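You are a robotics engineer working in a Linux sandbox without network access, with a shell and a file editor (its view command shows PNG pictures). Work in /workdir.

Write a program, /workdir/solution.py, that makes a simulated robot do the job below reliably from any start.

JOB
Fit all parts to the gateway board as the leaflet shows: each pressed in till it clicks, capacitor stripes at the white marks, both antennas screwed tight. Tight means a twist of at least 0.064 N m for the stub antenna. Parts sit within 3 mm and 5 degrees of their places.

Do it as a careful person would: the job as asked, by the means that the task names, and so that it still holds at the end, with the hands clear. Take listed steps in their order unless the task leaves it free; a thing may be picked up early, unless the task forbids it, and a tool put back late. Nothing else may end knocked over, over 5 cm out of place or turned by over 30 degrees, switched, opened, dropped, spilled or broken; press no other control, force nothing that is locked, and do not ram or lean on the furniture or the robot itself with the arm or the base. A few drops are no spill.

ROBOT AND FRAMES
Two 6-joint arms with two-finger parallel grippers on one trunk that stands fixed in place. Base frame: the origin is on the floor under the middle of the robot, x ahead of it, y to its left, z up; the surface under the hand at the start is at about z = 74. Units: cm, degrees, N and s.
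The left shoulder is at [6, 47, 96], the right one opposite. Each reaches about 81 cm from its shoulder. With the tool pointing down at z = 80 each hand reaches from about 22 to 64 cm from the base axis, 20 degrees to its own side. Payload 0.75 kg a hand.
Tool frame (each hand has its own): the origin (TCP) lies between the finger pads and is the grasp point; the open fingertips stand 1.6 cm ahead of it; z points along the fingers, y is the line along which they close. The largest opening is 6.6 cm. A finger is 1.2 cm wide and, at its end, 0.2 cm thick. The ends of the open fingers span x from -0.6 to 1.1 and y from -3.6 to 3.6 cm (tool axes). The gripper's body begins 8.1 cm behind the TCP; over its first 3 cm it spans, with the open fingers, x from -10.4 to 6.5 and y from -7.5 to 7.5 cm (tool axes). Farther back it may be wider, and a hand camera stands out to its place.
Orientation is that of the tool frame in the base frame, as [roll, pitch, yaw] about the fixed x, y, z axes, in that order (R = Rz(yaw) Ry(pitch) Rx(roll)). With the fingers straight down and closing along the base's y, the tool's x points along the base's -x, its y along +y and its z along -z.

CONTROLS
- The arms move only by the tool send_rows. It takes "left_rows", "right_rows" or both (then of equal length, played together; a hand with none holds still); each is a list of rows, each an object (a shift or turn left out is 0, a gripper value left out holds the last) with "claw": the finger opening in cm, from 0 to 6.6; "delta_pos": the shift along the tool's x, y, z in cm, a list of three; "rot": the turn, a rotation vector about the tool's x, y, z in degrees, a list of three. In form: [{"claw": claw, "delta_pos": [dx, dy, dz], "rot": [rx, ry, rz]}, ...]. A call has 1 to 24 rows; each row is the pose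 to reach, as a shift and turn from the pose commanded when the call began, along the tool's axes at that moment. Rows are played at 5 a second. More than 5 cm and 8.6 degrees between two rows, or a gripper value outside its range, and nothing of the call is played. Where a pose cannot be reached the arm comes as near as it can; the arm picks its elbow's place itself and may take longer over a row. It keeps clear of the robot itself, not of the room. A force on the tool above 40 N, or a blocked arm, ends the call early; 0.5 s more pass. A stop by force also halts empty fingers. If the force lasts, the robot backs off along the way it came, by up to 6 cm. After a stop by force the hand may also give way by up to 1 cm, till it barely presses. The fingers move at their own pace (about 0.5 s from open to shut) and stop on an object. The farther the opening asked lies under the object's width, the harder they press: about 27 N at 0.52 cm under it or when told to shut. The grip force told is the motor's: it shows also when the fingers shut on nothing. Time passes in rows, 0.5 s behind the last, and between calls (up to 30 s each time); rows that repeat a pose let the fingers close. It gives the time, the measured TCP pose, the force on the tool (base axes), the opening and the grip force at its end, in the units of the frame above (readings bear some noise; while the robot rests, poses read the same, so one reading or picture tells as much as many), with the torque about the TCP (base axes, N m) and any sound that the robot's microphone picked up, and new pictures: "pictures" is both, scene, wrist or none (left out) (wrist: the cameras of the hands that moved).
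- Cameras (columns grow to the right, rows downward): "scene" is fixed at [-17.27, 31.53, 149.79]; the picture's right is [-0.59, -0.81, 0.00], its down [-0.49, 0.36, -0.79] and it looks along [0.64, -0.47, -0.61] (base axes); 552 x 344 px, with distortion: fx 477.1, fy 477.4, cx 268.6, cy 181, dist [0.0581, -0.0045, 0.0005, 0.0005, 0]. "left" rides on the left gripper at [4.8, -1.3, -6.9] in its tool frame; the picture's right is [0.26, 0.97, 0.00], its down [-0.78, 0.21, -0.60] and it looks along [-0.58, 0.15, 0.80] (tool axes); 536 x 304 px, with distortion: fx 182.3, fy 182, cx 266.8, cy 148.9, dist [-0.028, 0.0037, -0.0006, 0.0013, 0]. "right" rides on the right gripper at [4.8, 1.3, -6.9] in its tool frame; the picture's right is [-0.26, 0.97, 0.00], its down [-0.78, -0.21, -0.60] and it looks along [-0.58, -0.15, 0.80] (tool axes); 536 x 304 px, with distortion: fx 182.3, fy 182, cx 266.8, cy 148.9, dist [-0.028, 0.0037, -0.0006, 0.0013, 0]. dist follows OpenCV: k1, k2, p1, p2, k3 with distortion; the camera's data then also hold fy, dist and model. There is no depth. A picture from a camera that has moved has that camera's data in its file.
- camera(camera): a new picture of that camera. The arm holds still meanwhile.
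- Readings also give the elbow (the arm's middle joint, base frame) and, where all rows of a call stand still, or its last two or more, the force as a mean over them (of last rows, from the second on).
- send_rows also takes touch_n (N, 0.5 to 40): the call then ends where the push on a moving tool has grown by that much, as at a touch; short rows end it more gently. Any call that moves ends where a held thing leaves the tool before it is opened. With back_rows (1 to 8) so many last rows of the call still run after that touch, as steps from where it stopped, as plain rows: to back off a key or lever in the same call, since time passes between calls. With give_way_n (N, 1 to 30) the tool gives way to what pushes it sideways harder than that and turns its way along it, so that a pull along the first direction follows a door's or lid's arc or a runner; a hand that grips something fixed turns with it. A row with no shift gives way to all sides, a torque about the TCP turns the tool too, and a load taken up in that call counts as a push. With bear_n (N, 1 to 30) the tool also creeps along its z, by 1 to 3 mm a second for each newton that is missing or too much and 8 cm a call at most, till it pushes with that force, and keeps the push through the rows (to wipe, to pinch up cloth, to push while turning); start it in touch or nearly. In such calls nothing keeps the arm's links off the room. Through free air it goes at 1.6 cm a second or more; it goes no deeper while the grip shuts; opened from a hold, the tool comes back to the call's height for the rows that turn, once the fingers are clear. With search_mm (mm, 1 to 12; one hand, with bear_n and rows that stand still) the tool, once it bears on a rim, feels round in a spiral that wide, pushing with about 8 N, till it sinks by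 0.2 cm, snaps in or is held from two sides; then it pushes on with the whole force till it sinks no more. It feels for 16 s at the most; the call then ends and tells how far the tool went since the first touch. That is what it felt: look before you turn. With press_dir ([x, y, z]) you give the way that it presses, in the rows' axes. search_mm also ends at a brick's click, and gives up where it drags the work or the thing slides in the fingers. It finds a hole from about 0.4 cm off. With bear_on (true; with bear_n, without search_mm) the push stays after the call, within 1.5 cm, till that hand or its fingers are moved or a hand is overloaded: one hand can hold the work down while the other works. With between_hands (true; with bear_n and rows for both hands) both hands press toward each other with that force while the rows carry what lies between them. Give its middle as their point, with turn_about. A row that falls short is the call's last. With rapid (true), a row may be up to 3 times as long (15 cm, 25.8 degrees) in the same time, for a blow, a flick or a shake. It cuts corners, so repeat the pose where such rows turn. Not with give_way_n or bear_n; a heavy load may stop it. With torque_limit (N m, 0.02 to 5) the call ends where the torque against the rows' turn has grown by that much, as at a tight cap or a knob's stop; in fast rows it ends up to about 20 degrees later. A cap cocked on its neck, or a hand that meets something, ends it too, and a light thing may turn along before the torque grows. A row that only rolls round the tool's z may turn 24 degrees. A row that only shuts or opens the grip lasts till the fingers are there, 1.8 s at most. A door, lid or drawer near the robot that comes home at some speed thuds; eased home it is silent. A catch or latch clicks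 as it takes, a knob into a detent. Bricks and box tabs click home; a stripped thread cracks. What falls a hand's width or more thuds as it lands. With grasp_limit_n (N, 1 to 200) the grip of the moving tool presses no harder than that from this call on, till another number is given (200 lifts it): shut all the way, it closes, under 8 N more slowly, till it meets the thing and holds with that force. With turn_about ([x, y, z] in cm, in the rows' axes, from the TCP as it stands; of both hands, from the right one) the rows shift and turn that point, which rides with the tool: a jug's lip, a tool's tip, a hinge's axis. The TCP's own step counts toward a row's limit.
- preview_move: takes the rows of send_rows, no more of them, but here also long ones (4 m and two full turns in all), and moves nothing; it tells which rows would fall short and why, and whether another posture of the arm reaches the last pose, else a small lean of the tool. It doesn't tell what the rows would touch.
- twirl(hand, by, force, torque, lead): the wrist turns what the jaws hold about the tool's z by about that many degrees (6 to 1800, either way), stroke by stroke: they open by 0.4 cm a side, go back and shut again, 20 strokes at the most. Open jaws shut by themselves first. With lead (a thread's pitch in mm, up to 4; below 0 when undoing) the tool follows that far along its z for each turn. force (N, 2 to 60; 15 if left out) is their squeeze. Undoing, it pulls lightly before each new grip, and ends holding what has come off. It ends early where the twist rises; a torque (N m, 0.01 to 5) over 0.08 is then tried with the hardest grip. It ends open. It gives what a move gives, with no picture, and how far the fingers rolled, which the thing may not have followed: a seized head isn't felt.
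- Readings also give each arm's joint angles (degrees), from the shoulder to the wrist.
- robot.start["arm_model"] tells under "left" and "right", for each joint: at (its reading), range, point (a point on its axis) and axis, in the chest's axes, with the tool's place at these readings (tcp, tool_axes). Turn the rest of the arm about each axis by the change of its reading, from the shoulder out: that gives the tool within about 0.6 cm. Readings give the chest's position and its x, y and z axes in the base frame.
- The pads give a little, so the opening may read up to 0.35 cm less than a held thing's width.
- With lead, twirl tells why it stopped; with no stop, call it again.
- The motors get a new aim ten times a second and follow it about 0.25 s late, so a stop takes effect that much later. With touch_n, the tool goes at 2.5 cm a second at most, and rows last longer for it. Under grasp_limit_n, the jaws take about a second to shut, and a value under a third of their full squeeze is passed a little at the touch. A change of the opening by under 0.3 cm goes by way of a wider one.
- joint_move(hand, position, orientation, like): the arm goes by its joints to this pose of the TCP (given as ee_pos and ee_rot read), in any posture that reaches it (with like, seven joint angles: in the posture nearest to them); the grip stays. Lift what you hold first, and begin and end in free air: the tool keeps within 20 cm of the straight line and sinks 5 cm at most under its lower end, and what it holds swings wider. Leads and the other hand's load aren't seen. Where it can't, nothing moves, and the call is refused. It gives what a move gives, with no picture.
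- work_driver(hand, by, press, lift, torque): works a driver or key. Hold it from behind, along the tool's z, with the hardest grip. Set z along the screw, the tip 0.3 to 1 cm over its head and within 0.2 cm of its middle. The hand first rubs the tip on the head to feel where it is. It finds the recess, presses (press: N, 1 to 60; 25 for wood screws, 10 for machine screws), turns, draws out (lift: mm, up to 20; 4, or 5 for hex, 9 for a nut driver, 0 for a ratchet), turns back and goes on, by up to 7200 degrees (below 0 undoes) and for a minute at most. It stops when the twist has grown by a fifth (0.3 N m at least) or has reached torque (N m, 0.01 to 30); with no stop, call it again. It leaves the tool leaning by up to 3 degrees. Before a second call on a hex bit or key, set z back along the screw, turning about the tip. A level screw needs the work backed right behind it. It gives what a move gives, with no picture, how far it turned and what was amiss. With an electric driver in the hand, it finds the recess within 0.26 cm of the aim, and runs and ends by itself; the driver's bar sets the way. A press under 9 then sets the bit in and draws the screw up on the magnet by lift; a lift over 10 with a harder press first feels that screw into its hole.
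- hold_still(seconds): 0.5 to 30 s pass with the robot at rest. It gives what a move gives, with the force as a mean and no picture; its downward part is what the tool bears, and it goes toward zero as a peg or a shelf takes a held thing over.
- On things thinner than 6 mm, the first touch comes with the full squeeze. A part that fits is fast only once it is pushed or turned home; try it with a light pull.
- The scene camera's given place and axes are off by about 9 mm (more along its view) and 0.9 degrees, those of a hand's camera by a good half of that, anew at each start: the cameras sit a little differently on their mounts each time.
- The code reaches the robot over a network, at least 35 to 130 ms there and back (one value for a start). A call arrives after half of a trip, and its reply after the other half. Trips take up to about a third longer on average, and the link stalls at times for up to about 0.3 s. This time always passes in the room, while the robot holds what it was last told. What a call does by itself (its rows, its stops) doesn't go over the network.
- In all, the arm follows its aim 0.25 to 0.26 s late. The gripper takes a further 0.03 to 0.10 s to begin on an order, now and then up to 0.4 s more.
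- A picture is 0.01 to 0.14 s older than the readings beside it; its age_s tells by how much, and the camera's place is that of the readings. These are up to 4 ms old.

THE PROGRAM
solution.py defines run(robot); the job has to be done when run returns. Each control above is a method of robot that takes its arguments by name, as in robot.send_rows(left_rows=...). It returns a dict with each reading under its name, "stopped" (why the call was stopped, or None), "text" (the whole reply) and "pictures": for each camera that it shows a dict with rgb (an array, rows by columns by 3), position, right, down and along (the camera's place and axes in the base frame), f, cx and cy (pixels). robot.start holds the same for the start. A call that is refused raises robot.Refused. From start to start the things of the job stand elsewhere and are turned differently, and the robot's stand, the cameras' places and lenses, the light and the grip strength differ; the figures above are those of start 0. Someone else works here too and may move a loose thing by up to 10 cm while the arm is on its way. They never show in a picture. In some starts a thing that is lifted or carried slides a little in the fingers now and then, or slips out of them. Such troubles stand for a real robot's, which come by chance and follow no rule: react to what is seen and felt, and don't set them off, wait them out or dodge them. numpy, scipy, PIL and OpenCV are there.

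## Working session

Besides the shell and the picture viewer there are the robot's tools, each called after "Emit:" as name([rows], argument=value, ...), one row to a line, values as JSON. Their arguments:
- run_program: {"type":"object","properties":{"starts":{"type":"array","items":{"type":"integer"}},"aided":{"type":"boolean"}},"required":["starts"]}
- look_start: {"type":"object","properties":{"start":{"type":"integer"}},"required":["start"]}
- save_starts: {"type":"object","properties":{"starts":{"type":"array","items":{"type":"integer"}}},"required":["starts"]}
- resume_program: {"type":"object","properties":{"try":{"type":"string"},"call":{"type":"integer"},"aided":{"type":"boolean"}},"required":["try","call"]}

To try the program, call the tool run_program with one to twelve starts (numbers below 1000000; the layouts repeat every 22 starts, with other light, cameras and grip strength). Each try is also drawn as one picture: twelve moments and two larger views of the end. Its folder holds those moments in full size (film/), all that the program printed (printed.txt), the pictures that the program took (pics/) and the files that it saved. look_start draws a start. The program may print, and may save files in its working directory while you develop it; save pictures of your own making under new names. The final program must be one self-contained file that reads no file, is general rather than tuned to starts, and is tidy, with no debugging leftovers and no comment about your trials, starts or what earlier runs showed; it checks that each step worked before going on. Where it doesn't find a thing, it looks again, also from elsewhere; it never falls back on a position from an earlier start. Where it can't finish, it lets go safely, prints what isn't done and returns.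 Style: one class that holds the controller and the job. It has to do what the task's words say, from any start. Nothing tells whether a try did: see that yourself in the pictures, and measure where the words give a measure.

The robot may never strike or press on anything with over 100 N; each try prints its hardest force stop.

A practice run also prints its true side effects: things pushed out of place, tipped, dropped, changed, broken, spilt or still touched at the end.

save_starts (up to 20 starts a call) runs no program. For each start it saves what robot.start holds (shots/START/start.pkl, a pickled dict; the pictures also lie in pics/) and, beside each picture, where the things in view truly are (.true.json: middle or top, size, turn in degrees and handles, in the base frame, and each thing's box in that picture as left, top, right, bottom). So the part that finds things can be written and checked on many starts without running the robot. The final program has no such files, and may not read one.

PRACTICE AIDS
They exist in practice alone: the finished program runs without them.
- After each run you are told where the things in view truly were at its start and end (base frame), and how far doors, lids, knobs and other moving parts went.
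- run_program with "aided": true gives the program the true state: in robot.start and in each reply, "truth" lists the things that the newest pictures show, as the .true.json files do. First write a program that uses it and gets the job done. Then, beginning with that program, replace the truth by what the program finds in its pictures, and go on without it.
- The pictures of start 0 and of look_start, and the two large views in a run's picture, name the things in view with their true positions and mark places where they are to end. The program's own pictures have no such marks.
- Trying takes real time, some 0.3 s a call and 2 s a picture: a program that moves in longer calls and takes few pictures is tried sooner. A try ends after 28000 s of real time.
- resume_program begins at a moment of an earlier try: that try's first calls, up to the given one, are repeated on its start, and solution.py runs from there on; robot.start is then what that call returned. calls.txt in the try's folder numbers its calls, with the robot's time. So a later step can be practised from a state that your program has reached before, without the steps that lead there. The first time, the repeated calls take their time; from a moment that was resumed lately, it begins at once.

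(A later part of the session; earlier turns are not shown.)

```bash
cd /workdir; cat src/p_plan.py src/q_handle.py
```

```text
    # ------------------------------------------------------------ planning

    def seat_of(self, kind, socket):
        return self.board @ pose(kind.seat + (*SOCKETS[socket][0], 0))

    def staging_places(self, part, rests):
        """Poses in which a part could be laid down on free mat, to be taken up anew."""
        spots = grid(np.arange(25, 46, 1.5), np.arange(-62, 46, 1.5), TABLE_HEIGHT + 0.3)
        room = np.min([(spots @ o.normals.T + o.heights).max(1) for o in self.obstacles(part)], 0)
        crowded = 6 * np.maximum(6 - room, 0) + 999 * (room < 3.2)
        chosen = {np.argmin(np.linalg.norm(spots[:, :2] - wish, axis=1) + crowded) for wish in ((30, 0), (35, -30), (36, 25))}
        spins = pose(rotation=about(EZ, np.arange(0, 360, 20)))
        return np.concatenate([pose(spots[i] - 0.3 * EZ) @ spins @ rest for rest in rests for i in chosen])

    def reach_room(self, hand, tools):
        """The room that true tool poses leave the joints, in degrees; beyond reach it falls with the distance."""
        wrists = apply(inverse(self.arms[hand].base), tools[:, :3, 3] - HAND_LENGTH * tools[:, :3, 2])
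        beyond = np.linalg.norm(wrists - SHOULDER[hand], axis=1) - UPPER_ARM - FOREARM
        return np.where(beyond > 0, -15 - 5 * beyond, self.posture(hand, tools)[1])

    def awkwardness(self, hand, tools):
        """How ill true tool poses suit an arm for fine work; infinite where it cannot do it."""
        q, room = self.posture(hand, tools)
        room = np.minimum(room, self.posture(hand, shifted(tools, 3 * EZ))[1])
        reach = np.linalg.norm((tools[:, :3, 3] - SHOULDER[hand])[:, :2], axis=1)
        cants = np.degrees(np.arcsin(np.abs(tools[:, 2, 1]).clip(0, 1)))
        cost = ((slant(tools[:, :3, 2]) / 32) ** 2 + (cants / 14) ** 2 + np.maximum(12 - room, 0) ** 2 / 20
                + np.maximum(reach - 50, 0) / 8 + np.maximum(25 - np.abs(q[:, 4]), 0) / 5)
        return np.where(room > 2, cost, np.inf)

    def plan(self, part, sockets):
        """The first carry on the best route of a part into one of these sockets, or with none to a free spot."""
        kind, grasps, obstacles = part.kind, grasps_of(part.kind), self.obstacles(part)
        seats = [(socket, self.seat_of(kind, socket) @ pose(rotation=spin)) for socket in sockets for spin in kind.symmetry[:4]]
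        places = np.array([part.place] + [seat for _, seat in seats] + list(self.staging_places(part, kind.rests)))
        seated = (np.arange(len(places)) > 0) & (np.arange(len(places)) <= len(seats))
        goals = seated if sockets else np.arange(len(places)) > 0
        usual = pose([grasp.places[grasp.cost.argmin()] for grasp in grasps], [grasp.axes for grasp in grasps])
        ups = places[:, 2, :3]
        leans = np.degrees(np.arccos(np.clip(-ups @ usual[:, :3, 2].T, -1, 1)))
        cants = np.degrees(np.arcsin(np.abs(ups @ usual[:, :3, 1].T).clip(0, 1)))
        able = np.nonzero((leans < 58) & (cants < np.where(np.arange(len(places)) == 0, 50, 35)[:, None]))
        tools = places[able[0]] @ usual[able[1]]
        costs = np.full((2, *leans.shape), np.inf, np.float32)
        for i, hand in enumerate(HANDS):
            costs[i][able] = self.awkwardness(hand, tools) * (1 + 0.5 * seated[able[0]])
        costs[:, 1 + len(seats):] += TOPPLE_TOLL * (len(kind.bulk) == 2 and kind.name != "heat sink") * (ups[1 + len(seats):, 2:] > 0.9)
        if kind.name == "capacitor":
            top_in_sight = unit((usual @ MOUNT["right"])[:, :3, 3] - kind.height * EZ)[:, 2] > 0.55
            costs[:, seated[:, None] & ~top_in_sight] = np.inf
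        for setback in self.setbacks_at(part):
            if setback.hand:
                costs[HANDS.index(setback.hand), 0, angle_of((part.place @ usual)[:, :3, :3] @ setback.axes.T) < 25] += 4
        costs[:, 0] += (0 if part.flat else 1) * leans[0] / 20
        known = {}

        def snugness(p, g):
            if (p, g) not in known:
                own = [placed(body, places[p]) for body in kind.bulk[1:]]
                known[p, g] = tip_costs(grasps[g], places[p], obstacles + own, 0.12 if seated[p] else 0.02)
            return known[p, g]

        checked = {}
        for _ in range(600):
            route = cheapest_route(costs, goals, REGRASP_TOLL)
            if route is None:
                break
            fresh = [carry for carry in route if carry not in checked]
            if not fresh:
                carry = checked[route[0]]
                carry.socket = seats[route[0][3] - 1][0] if seated[route[0][3]] else None
                carry.more = len(route) - 1
                return carry
            for h, g, a, b in fresh:
                grasp, hand = grasps[g], HANDS[h]
                rating = grasp.cost + snugness(a, g) + snugness(b, g)
                hold = pose(grasp.places[rating.argmin()], grasp.axes)
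                openings = [self.free_opening(hand, places[p] @ hold, grasp.width, obstacles) if np.isfinite(rating.min())
                            else grasp.width if np.isfinite(snugness(p, g).min()) else None for p in (a, b)]
                for p, opening in zip((a, b), openings):
                    if opening is None:
                        costs[h, p, g] = np.inf
                if None not in openings:
                    costs[h, b if a == 0 and not seated[b] else a, g] += rating.min() + 2 * (openings[0] < grasp.width + 1)
                    checked[h, g, a, b] = Record(hand=hand, hold=hold, width=grasp.width, opening=openings[0],
                                                 release=openings[1], goal=places[b], rough=False)
        return None

    def free_opening(self, hand, tool, width, obstacles):
        """The opening with which a hand can come down to this pose and close without touching anything, or None."""
        tools = shifted(tool, np.outer([0, 1.5], way_in(tool)))

        def free(opening):
            return clearance(tools, *hand_skin(self.arms[hand].mount, opening), obstacles, 0.5).min() > -0.01

        if self.posture(hand, tools)[1].min() > 1 and free(width):
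            return next(filter(free, np.minimum(width + np.array([1.4, 0.9, 0.5]), OPEN)), None)
        return None

    def plan_snatch(self, part):
        """A rough grasp, askew if need be, for a part that lies where no proper one is possible."""
        kind, obstacles = part.kind, self.obstacles(part)
        points, margins = hand_skin(np.eye(4), 0)
        finger = np.arange(len(FINGER_SKIN))

        def holds(hand, start, steps):
            axes = turn(steps[:, :3]) @ start
            spans = kind.hull.vertices @ axes[:, :, 1].T
            tips = kind.bulk[0].vertices.mean(0) + (axes[:, :, ::2] @ steps[:, 3:, None])[..., 0]
            tips += axes[:, :, 1] * ((spans.min(0) + spans.max(0)) / 2 - (tips * axes[:, :, 1]).sum(1))[:, None]
            hold, opening = pose(tips, axes) @ pose(-FINGERTIP), np.ptp(spans, axis=0) + 0.8
            tools = part.place @ hold
            room = clearance(tools, *(rows[2 * len(finger):] for rows in hand_skin(self.arms[hand].mount, 0)), obstacles, 0.3)
            for side in (1, -1):
                room = np.minimum(room, clearance(tools @ pose(np.outer(side * opening / 2, EY)), points[finger] * (1, side, 1),
                                                  margins[finger], obstacles, 0.3))
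            flaws = (np.maximum(-room, 0) + np.maximum(opening - OPEN, 0) + np.maximum(4 - self.reach_room(hand, tools), 0) / 10)
            cost = askew_cost(kind, hold) + (np.abs(tools[:, 2, 1]) / 0.3) ** 2 + 3 * (0.3 - room) + 60 * flaws
            for setback in self.setbacks_at(part):
                cost += 4 * (setback.hand == hand and angle_of(tools[:, :3, :3] @ setback.axes.T) < 20)
            return cost, hold, opening, flaws

        options = []
        for hand in HANDS:
            starts = part.place[:3, :3].T @ ATTITUDES
            starts = starts[self.posture(hand, pose(middle_of(kind, part.place), ATTITUDES) @ pose(-FINGERTIP))[1] > 0]
            if len(starts):
                for start in starts[np.argsort(holds(hand, starts, np.tile([0, 0, 0, 0, 0.2], (len(starts), 1)))[0])[:6]]:
                    step = best_of(lambda steps: -holds(hand, start, steps)[0], (8, 8, 8, 0.4, 0.4), 8, 80, self.rng)[0]
                    cost, hold, opening, flaws = (value[0] for value in holds(hand, start, step[None]))
                    if flaws < 0.08 and cost < 30:
                        options.append(Record(cost=cost, hand=hand, hold=hold, opening=min(opening, OPEN), rough=True,
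                                              width=np.ptp(kind.bulk[0].vertices, axis=0)[np.abs(hold[:3, 1]).argmax()]))
        return min(options, key=lambda option: option.cost, default=None)

    # ------------------------------------------------------------ handling a part

    def go_over(self, hand, tool, height, **options):
        """Travels to that much short of a true pose, coming down the last stretch straight; gives the view from there."""
        q, room = self.posture(hand, shifted(tool, height * way_in(tool)))
        if room < 0:
            raise Trouble("the %s hand cannot get there" % hand)
        down = self.rise(hand, q, self.tool_at(hand, q)[2, 3] + 1.5)[::-1]
        return self.travel(hand, down[0], down[1:], look=True, **options)

    def lift(self, hand, height, **options):
        """Draws the hand up from where it is."""
        return self.follow(hand, self.rise(hand, self.arms[hand].q, self.tool(hand)[2, 3] + max(height, 0.1), 1.2)[1:], **options)

    def pick(self, part, carry):
        """Takes a loose part up."""
        hand, kind, arm = carry.hand, part.kind, self.arms[carry.hand]
        tool, tip = part.place @ carry.hold, pose(FINGERTIP)
        roomy = all(clearance(shifted(tool, 2.5 * way_in(tool))[None], *self.hand_points(hand, width), self.obstacles(), 0.5) >= 0.5
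                    for width in np.linspace(carry.opening, OPEN, 3))
        self.use(hand)
        if arm.claw != (OPEN if roomy else carry.opening):
            self.rest(hand, OPEN if roomy else carry.opening)
        view = self.go_over(hand, tool, 2.5)
        if self.is_gone(part, [view]):
            self.perceive([view])
            raise Trouble("the %s has been moved" % kind.name)
        patches = self.patches_at([view], middle_of(kind, part.place), self.others(part), 3.2)
        if patches:
            prior = np.diag(1 / np.square([0.2, 0.2, 0.05, 0.7, 0.7, 4]))
            part.place = fit_edges(kind, part.place, patches, prior)[0]
        tool, part.examined = part.place @ carry.hold, False
        above = shifted(tool, way_in(tool)) @ tip
        self.rest(hand, carry.opening)
        self.creep(hand, above, tip)
        self.line_up(hand, above, tip, 0.08)
        thin = part.flat and np.ptp(apply(part.place, kind.hull.vertices)[:, 2]) < 0.8
        for attempt in range(3):
            self.creep(hand, shifted(tool, -(0.2 * thin + 0.08 * attempt) * EZ) @ tip, tip, free=not thin)
            if (self.tool(hand) @ tip - tool @ tip)[2, 3] < 0.1:
                break
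        self.line_up(hand, tool @ tip, tip, 0.09, free=not thin)
        before = inverse(self.tool(hand)) @ part.place
        self.rest(hand, 0 if carry.rough else carry.width - 1)
        if not (arm.width > 0.6 * carry.width if carry.rough else -0.35 < arm.width - carry.width < 0.15):
            self.let_go(hand, carry.opening)
            raise Trouble("the %s is not gripped as it should be" % kind.name)
        part.state, arm.held, part.gripped, part.in_hand = "held", part, arm.width, self.centred(hand, part, before)
        match = self.refit_held(hand, self.lift(hand, 3.0, look=True), fresh=True)
        if not carry.rough and (match < 0 or angle_of(part.in_hand[:3, :3] @ carry.hold[:3, :3]) > 20):
            raise Trouble("the %s does not sit in the hand as planned" % kind.name)

    def centred(self, hand, part, in_hand):
        """A part's pose in the hand once the fingers have squared it up."""
        faces = part.kind.bulk[0].planes[:, :3] @ in_hand[:3, :3].T
        closing = faces[faces[:, 1].argmax()]
        if part.kind.cylinder and abs(in_hand[1, 2]) < 0.7:
            closing = unit(EY - in_hand[1, 2] * in_hand[:3, 2])
        middle = pose(part.kind.bulk[0].vertices.mean(0))
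        shift = np.median(self.arms[hand].grip_middles) - (in_hand @ middle)[1, 3]
        return nudged(in_hand @ middle, np.r_[shift * EY, np.degrees(np.cross(closing, EY))]) @ inverse(middle)

    def refit_held(self, hand, view, fresh=False):
        """Checks how a part sits in the hand: closely after a fresh grasp, later only for a clear slip; gives the match."""
        part = self.arms[hand].held
        kind, place, axes = part.kind, view.tool @ part.in_hand, np.kron(np.eye(2), view.tool[:3, :3])
        patches, free = [patch_of(view, middle_of(kind, place), 3.6, doubts=["green"])], axes[:, [0, 2, 4]].T

        def fitted(start, shift, swing):
            prior = axes @ np.diag(1 / np.square([shift, 0.07, shift, 0.2, swing, 0.2])) @ axes.T
            return fit_edges(kind, start, patches, prior)[0]

        def merit(steps):
            return rough_scores(kind, moved(kind, place, steps @ free), patches, 0.06) - np.square(steps / (2, 2, 50)).sum(1)

        near = fitted(place, *((0.06, 0.5) if part.flat else (0.15, 3)))
        far = fitted(moved(kind, place, best_of(merit, np.array([0.3, 0.3, 8]), 5, 100, self.rng)[0] @ free), 0.15, 3)
        (old, most), (new, more) = (fine_score(kind, spot, patches) for spot in (near, far))
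        new *= min(most / max(more, 0.1), 1)
        slid = new > max(old + 0.25 * most, 0.45 * most) and np.abs(apply(far, kind.hull.vertices) - apply(near, kind.hull.vertices)).max() > 0.25
        place = far if slid else near if fresh else place
        if kind.name == "capacitor" and (fresh or slid):
            turned, part.stripe = capacitor_aligned(place, patches)
            place = turned if part.stripe > CLEAR_STRIPE else place
        if fresh and part.flat and old > 0.7 * most:
            self.arms[hand].grip_middles.append(apply(inverse(view.tool) @ near, kind.bulk[0].vertices.mean(0))[1])
        part.in_hand = self.centred(hand, part, inverse(view.tool) @ place)
        return (new if slid else old) / max(most, 0.1)

    def let_go(self, hand, opening):
        """Opens the fingers where they are and draws them up; gives the view from there."""
        self.arms[hand].held = None
        self.rest(hand, opening)
        return self.lift(hand, 3.5, look=True)

    def lay_down(self, part, carry):
        """Sets the held part down on the mat."""
        hand, kind = carry.hand, part.kind
        self.refit_held(hand, self.go_over(hand, carry.goal @ inverse(part.in_hand), 1.2))
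        self.creep(hand, shifted(carry.goal, -0.15 * EZ), part.in_hand, free=False)
        if self.place_of(part)[2, 3] > carry.goal[2, 3] + 0.08:
            self.creep(hand, shifted(carry.goal, -0.25 * EZ), part.in_hand, free=False)
        part.place = laid(kind, self.place_of(part), TABLE_HEIGHT)
        part.state, part.flat, part.examined = "loose", True, False
        self.let_go(hand, carry.release)

    def board_shift(self, view):
        """The transform from where the board is to where the arm's model has it in the posture of this view.
        The board has some play in its carrier; if it has slid, that is noted."""
        blockers, best = self.board_blockers(), (0.5, None, None)
        for slide in sorted(grid(*[np.linspace(-0.8, 0.8, 9)] * 2, 0), key=np.linalg.norm):
            fit = measure_board(view, inverse(self.board @ pose(slide)) @ view.camera, (0.15,) * 3 + (0.3,) * 3, blockers, self.rng)
            best = max(best, (fit.found / (fit.tried + 4) + 0.15 * (not slide.any()), slide, fit), key=lambda found: found[0])
            if best[0] > 0.7:
                break
        if best[1] is None:
            return np.eye(4)
        slid = self.board @ pose(best[1]) @ inverse(self.board)
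        self.board = slid @ self.board
        for part in self.seated():
            part.place = slid @ part.place
        return view.camera @ inverse(best[2].camera) @ inverse(self.board)

    def sight_socket(self, part, carry, view):
        """The pose of the held part's seat as the arm's model has it here, from a view of the board."""
        self.refit_held(carry.hand, view)
        return self.board_shift(view) @ self.goal_of(part, carry)

    def goal_of(self, part, carry):
        return pose(self.seat_of(part.kind, carry.socket)[:3, 3], carry.goal[:3, :3])

    def clicked(self):
        """Whether something has clicked home since the sounds were cleared, and has not come out again."""
        return self.sounds[-1:] == ["snap"]

    def note_pop(self, hand):
        """A seated part has been heard to come out: the one nearest to the hand is to be fitted anew."""
        tip = apply(self.tool(hand), FINGERTIP)
        for part in sorted(self.seated(), key=lambda part: np.linalg.norm(middle_of(part.kind, part.place) - tip))[:1]:
            part.state, part.place, part.examined = "loose", shifted(part.place, 0.15 * EZ), True

    def feel_in(self, part, hand, seat, depth, spots):
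        """Sets the held part on these spots round its socket's mouth till it sinks in; tells whether it did."""
        for spot in spots:
            mouth, depths = nudged(seat, spot + depth * np.eye(6)[2]), []
            if spot.any():
                self.hop(hand, part.in_hand, max(self.place_of(part)[2, 3], mouth[2, 3]) + 0.15)
            self.touch_down(hand, mouth, part.in_hand, 0.35)
            for force in (4, 9, 15, 20):
                self.bear(hand, part.in_hand, -force * EZ, *[WIGGLE] * (force > 4))
                depths.append((mouth - self.place_of(part))[2, 3])
                if self.clicked() or depths[-1] > 0.3:
                    return True
                if force > 9 and depths[-1] < depths[0] + 0.12:
                    break
        return False

    def press_home(self, part, hand, seat):
        """Pushes a part that has entered its socket till it clicks; tells whether it did."""
        if not self.clicked():
            self.creep(hand, shifted(self.place_of(part), (seat - part.place)[2, 3] * EZ), part.in_hand, free=False)
        screwed = part.kind.name == "antenna"
        for force in (5,) if screwed else (7, 12, 16, 20, 24, 28):
            if self.clicked() or (self.place_of(part) - seat)[2, 3] < -0.5:
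                break
            self.bear(hand, part.in_hand, -force * EZ)
        self.rest(hand)
        return (self.place_of(part) - seat)[2, 3] < 0.3 if screwed else self.clicked()

    def insert(self, part, carry):
        """Presses the held part into its socket."""
        hand, kind = carry.hand, part.kind
        depth, clear_of_wall = SOCKETS[carry.socket][2] - kind.seat[2], -0.15 * self.board[:3, 0] * ("plug" in kind.name)
        if kind.name == "capacitor" and part.stripe < CLEAR_STRIPE:
            raise Trouble("the capacitor's stripe cannot be made out")
        view = self.go_over(hand, shifted(carry.goal, depth * EZ + clear_of_wall) @ inverse(part.in_hand), 1.2)
        for radius in (0.12, 0.22, 0.17):
            seat = self.sight_socket(part, carry, view)
            view = self.creep(hand, shifted(seat, (depth + 0.4) * EZ + clear_of_wall), part.in_hand, look=True)
            seat = self.sight_socket(part, carry, view)
            spots = np.pad(about(EZ, self.rng.uniform(0, 360) + np.arange(0, 360, 60)) @ (radius * EX), ((1, 0), (0, 3)))
            self.sounds.clear()
            if self.feel_in(part, hand, seat, depth, spots):
                home = self.press_home(part, hand, seat)
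                if home or self.stands_in(part, hand, seat, depth):
                    part.state, part.place, part.socket = "seated", self.goal_of(part, carry), carry.socket
                    part.turns, part.fast = 0, home and kind.name != "antenna"
                    self.let_go(hand, carry.release)
                    return
            view = self.lift(hand, depth + 1.2 - (self.place_of(part) - seat)[2, 3], look=True)
        raise Trouble("the %s does not go into %s" % (kind.name, carry.socket))

    def stands_in(self, part, hand, seat, depth):
        """Whether a look shows the held part upright and well inside its socket."""
        self.refit_held(hand, self.rest(hand, look=True))
        off = difference(self.place_of(part), seat)
        return np.linalg.norm(off[:2]) < 0.35 and off[2] < depth - 0.25 and np.linalg.norm(off[3:5]) < 9

    def press_top(self, part):
        """Pushes a part that stands in its socket home with the shut fingertips; if it does not click, it counts as loose."""
        tip, obstacles, options = pose(FINGERTIP), self.obstacles(part), []
        tools = pose(apply(part.place, part.kind.height * EZ), ATTITUDES) @ inverse(tip)
        for hand in HANDS:
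            room = clearance(tools, *hand_skin(self.arms[hand].mount, 0), obstacles, 0.5)
            costs = self.awkwardness(hand, tools) + slant(tools[:, :3, 2]) / 10 + 20 * (0.5 - room)
            options.append((costs.min(), hand, tools[costs.argmin()]))
        hand, tool = min(options, key=lambda option: option[0])[1:]
        part.state, part.examined = "loose", True
        self.use(hand)
        self.rest(hand, 0)
        top = self.board_shift(self.go_over(hand, tool, 1.8)) @ tool @ tip
        self.sounds.clear()
        self.creep(hand, shifted(top, 1.0 * EZ), tip)
        self.touch_down(hand, top, tip, 0)
        for force in (8, 15, 21, 26, 30):
            if not self.clicked():
                self.bear(hand, tip, -force * EZ)
        gap = (self.tool(hand) @ tip - top)[2, 3]
        part.fast = self.clicked() or abs(gap) < 0.1
        part.state, part.place = ("seated", part.place) if part.fast else ("loose", shifted(part.place, max(gap, 0) * EZ))
        self.rest(hand)
        self.lift(hand, 3.5)
        self.rest(hand, OPEN)

    def put_aside(self, hand):
        """Lays the held part down on free mat: on one of its sides if the hand can, else as it is held or from an upright hand."""
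        part, obstacles = self.arms[hand].held, self.obstacles()
        as_held = [resting(part.kind.hull.vertices, np.zeros(3), up) for up in (self.place_of(part)[2, :3], -part.in_hand[2, :3])]
        for rests, gap in ((part.kind.rests, 0), (as_held, 0), (as_held, 0.5), (as_held, 1.5)):
            places = shifted(self.staging_places(part, rests), gap * EZ)
            tools = places @ inverse(part.in_hand)
            for i in np.argsort(self.awkwardness(hand, tools))[:60]:
                opening = self.free_opening(hand, tools[i], part.gripped + 0.1, obstacles)
                if opening:
                    return self.lay_down(part, Record(hand=hand, goal=places[i], release=opening))
        raise Trouble("no place for the %s" % part.kind.name)
```

```bash
cd /workdir; cat src/r_screw.py src/s_job.py src/z_run.py; cat dev/sm2.sh dev/cl.sh dev/fake.py dev/ed.py dev/x11.py dev/x13.py
```

```text
    # ------------------------------------------------------------ screwing an antenna on

    def plan_strokes(self, part):
        """The hand, the hold and the range of angles for the longest easy strokes on an antenna: on its nut if there is room."""
        obstacles, angles, options = self.obstacles(part), np.arange(360, -360, -STROKE_STEP), []
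        for hand, lean, (height, width) in itertools.product(HANDS, (0, 15, -15, 24, -24, 32, -32, 40, -40), ANTENNA_GRIPS):
            axes = about(EY, lean) @ DOWN
            hold = pose(height * EZ - axes @ STROKE_GRIP, axes)
            tools = pose(part.place[:3, 3], about(EZ, angles)) @ hold
            q, costs = self.posture(hand, tools)[0], self.awkwardness(hand, tools)
            good = np.isfinite(costs) & (np.abs(np.diff(q, axis=0, append=q[-1:])).max(1) < 20)
            for opening, room in ((1.6, 0), (STROKE_OPENING, 0.3)):
                good &= clearance(tools, *hand_skin(self.arms[hand].mount, opening), obstacles, 0.5) > room
            for first, count in itertools.product(range(45), range(5, 24, 2)):
                if good[first:first + count].all():
                    mine = costs[first:first + count]
                    options.append(Record(cost=30 / (count - 1) ** 0.5 + mine.mean() + mine.max() / 2 + height, hand=hand,
                                          hold=hold, width=width, angles=angles[first:first + count]))
        if not options:
            raise Trouble("no hand can turn the antenna")
        return min(options, key=lambda option: option.cost)

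    def stroke_path(self, strokes, axis):
        """The joint readings along a stroke that tightens."""
        return self.posture(strokes.hand, pose(axis, about(EZ, strokes.angles)) @ strokes.hold)[0]

    def stroke(self, strokes, axis, usual=None):
        """Turns the antenna under a light push and goes back open; gives the twists read, and whether they rose well over the
        usual ones. Without these, the fingers stay open, which shows the twist of the arm's own friction."""
        hand, arm, foot = strokes.hand, self.arms[strokes.hand], inverse(strokes.hold)
        path, twists, stiff = self.stroke_path(strokes, axis), [], False
        start = self.tool_at(hand, path[0]) @ foot
        self.creep(hand, start, foot)
        self.line_up(hand, start, foot, 0.1)
        if usual is not None:
            self.rest(hand, 0)
            if abs(arm.width - strokes.width) > 0.3:
                raise Trouble("the antenna is not between the fingers")
        for end in range(3, len(path) + 1, 2):
            self.follow(hand, path[end - 2:end], False, force=usual is not None and (foot, -3 * EZ))
            twists.append(self.reply[hand + "_ft_torque"][2])
            if arm.width < 0.6:
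                raise Trouble("the fingers slid off the antenna")
            stiff = usual is not None and (twists - usual[:len(twists)])[-3:].sum() > min(3, len(usual)) * TIGHT_TWIST
            if stiff:
                break
        self.rest(hand, STROKE_OPENING)
        self.follow(hand, self.stroke_path(strokes, axis + 0.2 * EZ)[end - 2::-1])
        return twists, stiff

    def tighten(self, part):
        """Screws down an antenna that stands on its jack, till it is stiff in two strokes running."""
        strokes = self.plan_strokes(part)
        hand, stiff_before = strokes.hand, False
        self.use(hand)
        self.rest(hand, STROKE_OPENING)
        view = self.go_over(hand, self.tool_at(hand, self.stroke_path(strokes, part.place[:3, 3])[0]), 1.5)
        shift = self.board_shift(view)
        axis = (shift @ part.place)[:3, 3]
        easy, last_turn = [self.stroke(strokes, axis)[0]], part.turns + 5
        while not part.fast and part.turns < last_turn:
            twists, stiff = self.stroke(strokes, axis, np.median(easy, 0))
            part.turns += len(twists) * 2 * STROKE_STEP / 360
            part.fast, stiff_before = stiff and stiff_before and part.turns > THREAD_TURNS, stiff
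            easy += [] if stiff or part.turns > THREAD_TURNS else [twists]
        self.lift(hand, 6.5)
    # ------------------------------------------------------------ the job

    def seated(self):
        return [part for part in self.parts if part.state == "seated"]

    def free_sockets(self, kind):
        return [socket for socket in kind.sockets if all(part.socket != socket for part in self.seated())]

    def setbacks_at(self, part):
        """What has gone wrong before with a part at this one's place."""
        middle = middle_of(part.kind, part.place)
        return [setback for setback in self.setbacks if np.linalg.norm(setback.point - middle) < 1.5]

    def prepare(self):
        """Finds the station, calibrates both arms on it and looks over the bench."""
        self.locate_station()
        self.calibrate_arm("right", [(0, 0, 1.5), (0, -3, 1.5), (0, 4, 1.5), (0, -8, 1.5), (-3, 8, 1.5), (3, -3, 1.5),
                                     (-3, 0, 1.5), (3, 8, 1.5)])
        self.calibrate_arm("left", [(0, 14, 1), (0, 12, 1), (0, 10, 1), (0, 14, 1), (2, 20, 0), (2, 30, 0)])
        self.perceive(self.sweep(self.bench_spots(), 28))

    def next_part(self, kinds):
        """The most promising loose part of one of these kinds, or else one that may turn out to be such."""
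        colours = [colour for family in FAMILIES for kind in kinds if kind.colour in family for colour in family]
        loose = [part for part in self.parts if part.state == "loose" and len(self.setbacks_at(part)) < 6]
        likely = [part for part in loose if any(part.kind is kind for kind in kinds)]
        likely = likely or [part for part in loose if part.kind.colour in colours and not part.examined]
        return min(likely, key=lambda part: len(self.setbacks_at(part)) - part.examined / 2 - part.match / 4, default=None)

    def search(self, thorough):
        """Looks for missing parts: near where one has vanished, or else over the whole bench, and then with a fresh mind."""
        spots = self.bench_spots()
        if self.vacated:
            spots = spots[np.linalg.norm(spots - self.vacated.pop(), axis=1) < 12]
        elif thorough:
            self.setbacks.clear()
            for part in self.parts:
                part.examined = False
        self.perceive(self.sweep(spots, 21))

    def advance(self, part, sockets):
        """Takes a loose part one stage on: a close look, a carry to a better place, or into one of these sockets."""
        setback = Record(point=middle_of(part.kind, part.place), hand=None)
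        failures = sum(earlier.hand is not None for earlier in self.setbacks_at(part))
        self.setbacks.append(setback)
        if not part.examined:
            if any(found.examined for found in self.examine(part)):
                self.setbacks.pop()
            return
        plans = [lambda: self.plan(part, sockets[:1]), lambda: sockets[1:] and self.plan(part, sockets[1:]),
                 lambda: self.plan_snatch(part)]
        carry = next(filter(None, (plan() for plan in (plans[::-1] if failures % 3 == 2 else plans))), None)
        if carry is None:
            part.examined = False
            return self.make_room(part) if sockets else None
        setback.hand, setback.axes = carry.hand, (part.place @ carry.hold)[:3, :3]
        earlier = self.setbacks_at(part)
        self.pick(part, carry)
        self.setbacks = [setback for setback in self.setbacks if all(setback is not other for other in earlier)]
        if carry.rough:
            self.put_aside(carry.hand)
        elif carry.socket is None:
            self.lay_down(part, carry)
        else:
            self.insert(part, carry)

    def make_room(self, part):
        """Takes away the nearest loose neighbour of a part that cannot be grasped."""
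        def nearest():
            distances = {np.linalg.norm((other.place - part.place)[:3, 3]): other
                         for other in self.others(part) if other.state == "loose"}
            if min(distances, default=99) > 10:
                raise Trouble("no way to grasp the %s" % part.kind.name)
            return distances[min(distances)]

        if not nearest().examined:
            self.advance(nearest(), [])
        self.advance(nearest(), [])

    def recover(self):
        """After trouble: eases the arms, lifts them clear and lays down what they hold."""
        for hand, arm in self.arms.items():
            for last_try in (False, False, False, True):
                try:
                    if arm.held and last_try:
                        self.forget(arm.held)
                        self.let_go(hand, arm.width + 1)
                    if arm.held or not arm.in_step or arm.claw == 0:
                        self.rest(hand, None if arm.held or arm.claw else arm.width + 1)
                        self.lift(hand, 2.5)
                    if arm.held:
                        self.put_aside(hand)
                    break
                except (Trouble, self.robot.Refused) as trouble:
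                    self.note(trouble)

    def note(self, trouble):
        print("At %.0f s: %s." % (self.reply["clock"], trouble))

    def attempt(self, action, *arguments):
        """Does something and recovers if it goes wrong; tells whether it went well."""
        try:
            action(*arguments)
            return True
        except (Trouble, self.robot.Refused) as trouble:
            self.note(trouble)
            self.recover()
            return False

    def fit_step(self, kinds):
        """Does one step of the leaflet, as far as it can be done."""
        sweeps = 0
        for _ in range(25 + 15 * sum(len(kind.sockets) for kind in kinds)):
            slack = [part for part in self.seated() if not part.fast and part.turns < 3 * THREAD_TURNS]
            wanted = [kind for kind in kinds if self.free_sockets(kind)]
            part = self.next_part(wanted)
            if self.reply["clock"] > TIME_LIMIT:
                return
            if slack:
                self.attempt(self.tighten if slack[0].kind.name == "antenna" else self.press_top, slack[0])
            elif part:
                self.attempt(self.advance, part, self.free_sockets(part.kind))
            elif wanted and sweeps < 4:
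                sweeps += not self.vacated
                self.attempt(self.search, sweeps > 1)
            else:
                return

    def work(self):
        """The whole job; ends with the hands empty and clear, and says what is not done."""
        if any(self.attempt(self.prepare) for _ in range(3)):
            for kinds in STEPS * 2:
                self.fit_step(kinds)
            for hand in HANDS:
                any(self.attempt(self.park, hand) for _ in range(3))
        undone = ["%s in %s" % (kind.name, socket) for kind in MODELS for socket in self.free_sockets(kind)]
        undone += ["tightening of " + part.socket for part in self.seated() if not part.fast]
        print("Not done: %s." % ", ".join(undone) if undone else "All parts clicked in, and both antennas are tight.")


def run(robot):
    GatewayAssembler(robot).work()
#!/bin/bash
# one-line-per-run digest: order of events
for r in "$@"; do echo "== $r"; python3 - /workdir/runs/$r/log.txt <<'PY'
import sys,re
n=0; out=[]; spots=0
for l in open(sys.argv[1]):
    m=re.match(r'  #(\d+) t(\S+) (\S+)',l)
    if m:
        n=int(m[1]); t=m[2]; spots+=m[3].startswith('dip/touch_down')
        if 'pop' in l: out.append(f'POP@{n}')
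        if 'thud' in l: out.append(f'thud@{n}')
        if 'crack' in l: out.append(f'CRACK@{n}')
    elif l.startswith('TROUBLE'): out.append(f'\n  !{n} {l[8:70].strip()};')
    elif l.startswith('PRESS_HOME'): out.append(f"{''.join(w[:3] for w in l.split(' off')[0].split()[1:3] if w not in('True','False'))}@{n}{'' if spots<2 else 'x%d'%spots}{'' if 'True' in l else '(NO CLICK)'}"); spots=0
    elif l.startswith('PRESS_TOP'): out.append(l.strip()[:50]); spots=0
    elif l.startswith('PLAN_SNATCH'): out.append('snatch' if 'NONE' not in l else 'nosnatch')
    elif l.startswith('SEARCH'): out.append(f'search@{n}')
    elif l.startswith('PLAN_STROKES'): out.append('screw'+l.split("'")[3][0])
    elif l.startswith(('Traceback','real')) or 'Error' in l: out.append(l.strip()[:90])
print(' '.join(out),'END',n,t)
PY
done
#!/bin/bash
# cl.sh RUN from to: the calls' log
awk -v a=$2 -v b=$3 '/^  #/{n=substr($1,2)+0} n>=a&&n<=b' /workdir/runs/$1/log.txt | sed -E 's/np.float64//g; s/  */ /g; s/-0\. /0 /g; s/\. / /g; s/\.\]/]/g; s/\[ /[/g; s/ t[0-9.]+ / /; s/array//; s/\([0-9.]+s\)//' | cut -c1-${4:-170}
from lib import *
class Up(pickle.Unpickler):
    def persistent_load(s,n): return [k for k in MODELS if k.name==n][0]
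def state(run,n):
    s=GatewayAssembler.__new__(GatewayAssembler); vars(s).update(Up(open(f'/workdir/runs/{run}/st/{n}.pkl','rb')).load())
    for a in s.arms.values(): a.in_step=True
    for a in s.arms.values():
        a.trim=np.zeros(6); a.grip_middles=getattr(a,'grip_middles',[0,0]); a.lag=LAG_PRIOR.copy()
    if not hasattr(s,'board'): s.board=s.station
    if not hasattr(s,'setbacks'): s.setbacks=[]
    return s
def views(run,lo=0,hi=1e9):
    import io
    for f in sorted(glob.glob(f'/workdir/runs/{run}/views*.pkl')):
        for d in pickle.load(open(f,'rb')):
            if d and lo<=d['n']<=hi:
                v=Record(**d); v.rgb=cv2.imdecode(np.frombuffer(v.rgb,np.uint8),1).astype(np.float32); v.parts=Up(io.BytesIO(v.parts)).load(); yield v
def full(v):
    v.finger_distance=finger_distance(v.lens,v.rgb.shape,v.mount,round(v.width,1)); v.scenery=scenery_of(v,v.station,v.leaflet); return v
def sub(p,a,b,n=1):
    p='/workdir/'+(p if '/' in p else 'src/'+p+'.py'); s=open(p).read(); assert a in s,(p,a[:80]); open(p,'w').write(s.replace(a,b) if n==0 else s.replace(a,b,n))
def method(p,name,new):
    import re
    p='/workdir/src/'+p+'.py'; s=open(p).read(); m=re.search(r'^( *)def '+name+r'\(',s,re.M); ind=m.group(1)
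    e=re.search(r'\n\n+(?= {0,%d}\S)'%len(ind),s[m.start():]); end=m.start()+e.start() if e else len(s.rstrip('\n'))
    open(p,'w').write(s[:m.start()]+new.strip('\n')+s[end:] if new.strip() else s[:m.start()]+s[end:].lstrip('\n'))
def curve(s,st,axis,sign,name):
    h=st.hand; a=s.arms[h]; foot=inverse(st.hold); path=s.stroke_path(st,axis)[::sign]; start=s.tool_at(h,path[0])@foot
    k=np.abs(path-a.q).sum(1).argmin()
    if k: s.follow(h,path[:k][::-1])
    s.creep(h,start,foot); s.line_up(h,start,foot,.1); s.rest(h,0); w=a.width; T=[]
    for q in path[1:]:
        s.follow(h,[q],False,force=(foot,-3*EZ)); T.append(round(100*s.reply['right_ft_torque'][2]))
    log('CURVE',name,w,T,rel(s,s.tool(h)@foot)[:3,3],s.sounds); s.rest(h,STROKE_OPENING)
def run(robot):
    s=GatewayAssembler(Spy(robot))
    try:
        restore(s,'/workdir/runs/018_start1/st/37.pkl'); s.setbacks=[]
        p=[p for p in s.parts if p.state=='seated'][0]
        st,axis=s.tighten(p); log('strokes',st.angles[[0,-1]],st.width); H=[]
        for i in range(10):
            usual=np.median(H,0) if len(H)>1 else np.full(30,9.)
            t=s.stroke(st,axis,usual); log('STROKE',i,(100*t).round().astype(int).tolist())
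            if len(H)>1 and (t-usual[:len(t)]>.1).sum()>2: break
            H.append(t)
        rod=Record(**{**vars(st),'hold':shifted(st.hold,1.65*EZ),'width':1.0})
        curve(s,st,axis,1,'fwd'); curve(s,st,axis,-1,'back'); curve(s,st,axis,1,'fwd'); curve(s,st,axis,1,'fwd')
        s.lift('right',1.7); curve(s,rod,axis,1,'rod fwd');  curve(s,rod,axis,-1,'rod back'); curve(s,rod,axis,-1,'rod back'); curve(s,rod,axis,1,'rod fwd'); curve(s,rod,axis,1,'rod fwd'); curve(s,rod,axis,1,'rod fwd')
        s.lift('right',6.5)
    except Exception: log(traceback.format_exc())
    dump(s)
TIME_LIMIT=1700
STEPS=(STEPS[3],STEPS[5],STEPS[6],STEPS[7])
def run(robot):
    s=GatewayAssembler(Spy(robot))
    try: s.work()
    except Exception: log(traceback.format_exc()); print('CRASH')
    dump(s)
```

```bash
cd /workdir; cp -r src src_v3; dev/sm2.sh 025_start2; grep -n "SIGHT_SOCKET" runs/025_start2/log.txt | sed -E 's/  +/ /g' | cut -c1-150 | awk 'NR%2==0' | head -50; cat dev/t81.py; cat dev/lib.py
```

```text
== 025_start2
loncan@67 medcan@107 smacan@138 heasin@159 heasin@180 blufus@226 search@242 search@248 search@250 search@255 redfus@293 5-wplu@323(NO CLICK) PRESS_TOP ('5-way plug', True, ['snap']) (0.2s) 3-wplu@359 4-wplu@388 rel@413 rel@439 rel@481 cap@561x5(NO CLICK) PRESS_TOP ('capacitor', True, ['snap']) (0.3s) 
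  !797 the capacitor does not go into C2; 
  !1033 the capacitor does not go into C2; 
  !1251 the capacitor does not go into C2; 
  !1475 the capacitor does not go into C2; 
  !1722 the capacitor does not go into C2; 
  !1944 the capacitor does not go into C2; real 5089.484087228775 cpu 233.574238116 mem 337 END 1952 2950.7
68:SIGHT_SOCKET seat [ 5.78 -5.15 0.02] fix [0.03 0.01 0.02] part-seat [-0.11 -0.03 0.93 0.15 0.34 -0.08] (0.1s)
124:SIGHT_SOCKET seat [5.82 5.96 0.01] fix [ 0.07 -0.01 0.01] part-seat [0.09 0.11 1.1 0.56 0.16 0.1 ] (0.1s)
167:SIGHT_SOCKET seat [5.79 0.77 0.03] fix [ 0.04 -0.02 0.03] part-seat [-0.02 -0.13 0.94 -0.01 0.16 -0.05] (0.1s)
203:SIGHT_SOCKET seat [0.01 3.81 0.08] fix [0.01 0.01 0.01] part-seat [-0.09 -0.01 1.3 0.06 0.33 0.19] (0.1s)
235:SIGHT_SOCKET seat [ 0.06 -1.64 0.08] fix [ 0.06 -0.04 0.01] part-seat [-0.04 -0.05 1.35 -0.25 -0.07 0.14] (2.0s)
296:SIGHT_SOCKET seat [-5.59 -4.21 0.23] fix [-0.02 -0.01 0.03] part-seat [-0.06 0.03 1.01 -0.29 -0.11 -0.2 ] (0.1s)
396:SIGHT_SOCKET seat [-5.57 -1.62 0.2 ] fix [ 0. -0.02 0. ] part-seat [ 0.02 0.07 1.16 0.55 0.01 -0.27] (0.1s)
432:SIGHT_SOCKET seat [-6.08 2.67 0.1 ] fix [-0.01 -0.03 0.02] part-seat [-0.3 -0.08 1.22 0.19 0.41 -0.1 ] (0.1s)
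485:SIGHT_SOCKET seat [-6.04 11.58 0.06] fix [ 0.03 -0.02 -0.02] part-seat [-0.2 -0.03 1.28 0.3 0.29 0.22] (0.2s)
526:SIGHT_SOCKET seat [-6. 7.55 0.09] fix [0.07 0.05 0.01] part-seat [-0.05 0. 1.31 -0.08 -0.14 0.02] (0.1s)
557:SIGHT_SOCKET seat [-5.61 -7.04 0.21] fix [ 0.01 -0.04 0.03] part-seat [ 0.07 -0.18 1.28 0.06 -0.05 0.04] (0.1s)
592:SIGHT_SOCKET seat [-5.6 -9.65 0.19] fix [ 0.02 -0.05 0.01] part-seat [-0.37 -0.12 1.03 -0.08 3.84 -0.02] (0.1s)
649:SIGHT_SOCKET seat [ -5.59 -12.25 0.21] fix [ 0.03 -0.03 0.03] part-seat [0.01 0.01 1.17 0.15 0.13 0.09] (0.1s)
712:SIGHT_SOCKET seat [ 0.04 12.28 -0.56] fix [ 0.04 0.2 -0.01] part-seat [ 0.04 -0.27 0.98 0.23 0.15 -0.14] (0.2s)
804:SIGHT_SOCKET seat [-0.01 9.95 -0.55] fix [0. 0. 0.] part-seat [ 0.65 0.02 1.98 2.05 4.02 -1.76] (2.1s)
877:SIGHT_SOCKET seat [-0.01 9.95 -0.55] fix [0. 0. 0.] part-seat [ 0.4 -0.27 1.37 0.77 0.46 -0.81] (2.1s)
951:SIGHT_SOCKET seat [-0.01 9.95 -0.55] fix [0. 0. 0.] part-seat [ 0.18 -0.21 1.21 0.67 1.03 -0.68] (2.0s)
1074:SIGHT_SOCKET seat [-0.01 9.95 -0.55] fix [0. 0. 0.] part-seat [ 0.43 -0.62 1.62 1.96 2.51 -2. ] (2.0s)
1146:SIGHT_SOCKET seat [-0.01 9.95 -0.55] fix [0. 0. 0.] part-seat [ 0.46 -0.49 1.69 1.87 2.32 -2.27] (1.9s)
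1217:SIGHT_SOCKET seat [-0.01 9.95 -0.55] fix [0. 0. 0.] part-seat [ 0.52 -0.62 1.79 1.93 2.1 -2.29] (2.0s)
1316:SIGHT_SOCKET seat [-0.01 9.95 -0.55] fix [0. 0. 0.] part-seat [ 0.52 -0.5 1.82 2.49 2.19 -2.46] (2.0s)
1388:SIGHT_SOCKET seat [-0.01 9.95 -0.55] fix [0. 0. 0.] part-seat [ 0.49 -0.68 1.79 2.01 2.39 -2.36] (2.1s)
1459:SIGHT_SOCKET seat [-0.01 9.95 -0.55] fix [0. 0. 0.] part-seat [ 0.48 -0.65 1.75 2.06 2.34 -2.23] (2.1s)
1560:SIGHT_SOCKET seat [-0.01 9.95 -0.55] fix [0. 0. 0.] part-seat [ 0.49 -0.56 1.97 2.03 2.17 -1.91] (2.0s)
1634:SIGHT_SOCKET seat [-0.01 9.95 -0.55] fix [0. 0. 0.] part-seat [ 0.57 -0.58 1.75 2.05 2.29 -1.84] (2.3s)
1705:SIGHT_SOCKET seat [-0.01 9.95 -0.55] fix [0. 0. 0.] part-seat [ 0.48 -0.6 1.81 2.04 2.3 -1.74] (2.3s)
1844:SIGHT_SOCKET seat [-0.01 9.95 -0.55] fix [0. 0. 0.] part-seat [ 0.64 -0.63 1.98 1.89 1.9 -2.1 ] (2.0s)
1917:SIGHT_SOCKET seat [-0.01 9.95 -0.55] fix [0. 0. 0.] part-seat [ 0.53 -0.63 1.87 2.01 2.21 -1.96] (2.2s)
1986:SIGHT_SOCKET seat [-0.01 9.95 -0.55] fix [0. 0. 0.] part-seat [ 0.6 -0.67 1.86 2.05 2.16 -1.83] (2.2s)
2084:SIGHT_SOCKET seat [-0.01 9.95 -0.55] fix [0. 0. 0.] part-seat [ 0.53 -0.59 1.9 1.79 1.89 -2.17] (2.1s)
2158:SIGHT_SOCKET seat [-0.01 9.95 -0.55] fix [0. 0. 0.] part-seat [ 0.52 -0.61 1.88 1.97 2.43 -2.18] (1.9s)
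2229:SIGHT_SOCKET seat [-0.01 9.95 -0.55] fix [0. 0. 0.] part-seat [ 0.53 -0.69 1.76 2.18 2.35 -2.3 ] (2.0s)
from fake import *
np.set_printoptions(precision=2,suppress=True,linewidth=200)
import sys
for run in sys.argv[1:]:
    s=GatewayAssembler.__new__(GatewayAssembler); s.rng=np.random.default_rng(0); out=[]
    for v in views(run,0,900):
        if 'insert' in v.tag and 'go_over' in v.tag:
            full(v); s.parts=v.parts; s.station=v.station; s.arms={v.hand:Record(held=None)}
            for p in s.parts:
                if p.state=='held': p.place=v.tool@p.in_hand
            c=inverse(v.station)@v.camera; f=measure_board(v,c,(.15,)*3+(.3,)*3,s.board_blockers(v),s.rng); g=measure_board(v,shifted(c,np.array([.4,.3,0])),(.15,)*3+(.3,)*3,s.board_blockers(v),s.rng)
            P=apply(v.tool,FINGERTIP); P=apply(inverse(v.station),P); P[2]=0; d=apply(c@inverse(f.camera),P)-P
            out.append(f'{v.n}:{f.found}/{f.tried}({g.found/max(g.tried,1):.2f}){d}')
    print(run,' '.join(out))
import os,glob; os.environ['OPENBLAS_NUM_THREADS']='1'
exec(''.join(open(f).read() for f in sorted(glob.glob('/workdir/src/[a-y]_*.py'))))
import pickle,json,time
from scipy.optimize import least_squares
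np.set_printoptions(precision=3,suppress=True,linewidth=170)
def show(ims,cols,name='a'):
    H=max(i.shape[0] for i in ims);W=max(i.shape[1] for i in ims)
    ims=[cv2.copyMakeBorder(np.ascontiguousarray(i),0,H-i.shape[0],0,W-i.shape[1],0) for i in ims]
    while len(ims)%cols: ims.append(ims[0]*0)
    cv2.imwrite(f'/workdir/v/{name}.png',np.vstack([np.hstack(ims[i:i+cols]) for i in range(0,len(ims),cols)])[...,::-1])
def big(rgb,s): return cv2.resize(np.clip(rgb,0,255).astype(np.uint8),None,fx=s,fy=s,interpolation=cv2.INTER_CUBIC)
def dots(im,uv,s,c=(255,0,0),r=1,o=(0,0)):
    for u in np.reshape(uv,(-1,2)): cv2.circle(im,tuple((((u-o+.5)*s-.5)*16).round().astype(int).tolist()),int(r*16),c,-1,cv2.LINE_AA,4)
def wire(im,lens,T,body,s,c=(255,0,0),o=(0,0),vis=True):
    eye=inverse(T)[:3,3]; f=body.planes[:,:3]@eye+body.planes[:,3]>0
    for (a,b),sd in zip(body.lines,body.sides):
        if vis and not f[sd].any(): continue
        if f[sd].all() and body.planes[sd[0],:3]@body.planes[sd[1],:3]>.9: continue
        P=apply(T,np.linspace(a,b,12)); P=P[(P[:,2]>.5)&(np.abs(P[:,:2]).max(1)<2.5*P[:,2])]
        if len(P)>1: cv2.polylines(im,[(((project(lens,P)-o+.5)*s-.5)*16).round().astype(np.int32)],False,c,1,cv2.LINE_AA,4)
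def load(run,pick=None):
    L=pickle.load(open(f'/workdir/runs/{run}/log.pkl','rb')); V=[]; masks={}
    if 'views' not in L: L['views']=[d for f in sorted(glob.glob(f'/workdir/runs/{run}/views*.pkl')) for d in pickle.load(open(f,'rb'))]
    for d in (L['views'] if pick is None else [L['views'][i] for i in pick]):
        a=L['arms'][d['hand']]; v=Record(**d)
        if isinstance(v.rgb,bytes): v.rgb=cv2.imdecode(np.frombuffer(v.rgb,np.uint8),1)
        v.rgb=v.rgb.astype(np.float32)
        v.tool=(a['base'] if 'base' in a else pose(a['shift']))@forward(v.hand,v.q+a['offsets']); v.camera=v.tool@a['mount']; k=(v.hand,round(v.width,1))
        if k not in masks: masks[k]=finger_distance(v.lens,v.rgb.shape,a['mount'],k[1])
        v.finger_distance=masks[k]; V.append(v)
    return L,V
def orthos(V,z,x0,x1,y0,y1,res,frame=np.eye(4)):
    X,Y=np.meshgrid(np.arange(x1,x0,-1/res),np.arange(y1,y0,-1/res),indexing='ij'); P=apply(frame,np.stack([X,Y,X*0+z],-1)); best=X*0; out=np.zeros(X.shape+(3,))
    for v in V:
        l=apply(inverse(v.camera),P); uv=project(v.lens,l); d=P-v.camera[:3,3]; w=np.abs(d[...,2])/np.linalg.norm(d,axis=-1)**3*in_picture(v.rgb,uv,1)*(l[...,2]>1)*(sample(v.finger_distance,uv)>1)
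        m=w>best; out[m]=sample(v.rgb,uv)[m]; best[m]=w[m]
    return out.clip(0,255).astype(np.uint8)
def revive(L):
    s=GatewayAssembler.__new__(GatewayAssembler); s.station=L['station']; s.leaflet=L.get('leaflet',s.station@pose([22,0,-2.8])); s.arms={h:Record(**{"masks":{},"held":None,"mat_colours":[],**a}) for h,a in L["arms"].items()}; s.parts=[]; s.calibration=L['calibration']; s.rng=np.random.default_rng(0); return s
def recal(run,verbose=False,dz=0):
    L,V=load(run); s=revive(L); s.station=shifted(s.station,dz*EZ); s.leaflet=shifted(s.leaflet,0*EZ)
    for a in s.arms.values(): a.base=shifted(a.base,dz*EZ)
    for a in s.arms.values(): a.board_fits=[]
    for v in V:
        if v.tag=='cal':
            s.place_view(v); f=measure_board(v,inverse(s.station)@v.camera,(.3,.3,.3,.7,.7,.7),s.board_blockers(v),s.rng)
            if verbose: print(v.hand,f.found,f.tried,np.sqrt(np.diag(np.linalg.inv(f.information+1e-6*np.eye(6)))))
            if f.found>=50 and f.found>=.6*f.tried: s.arms[v.hand].board_fits.append(Record(q=v.q,camera=f.camera,weight=weight_root(f.information,(.03,)*3+(.08,)*3)))
    s.calibrate(); s.calibrate()
    for v in V: s.place_view(v)
    return s,V
```

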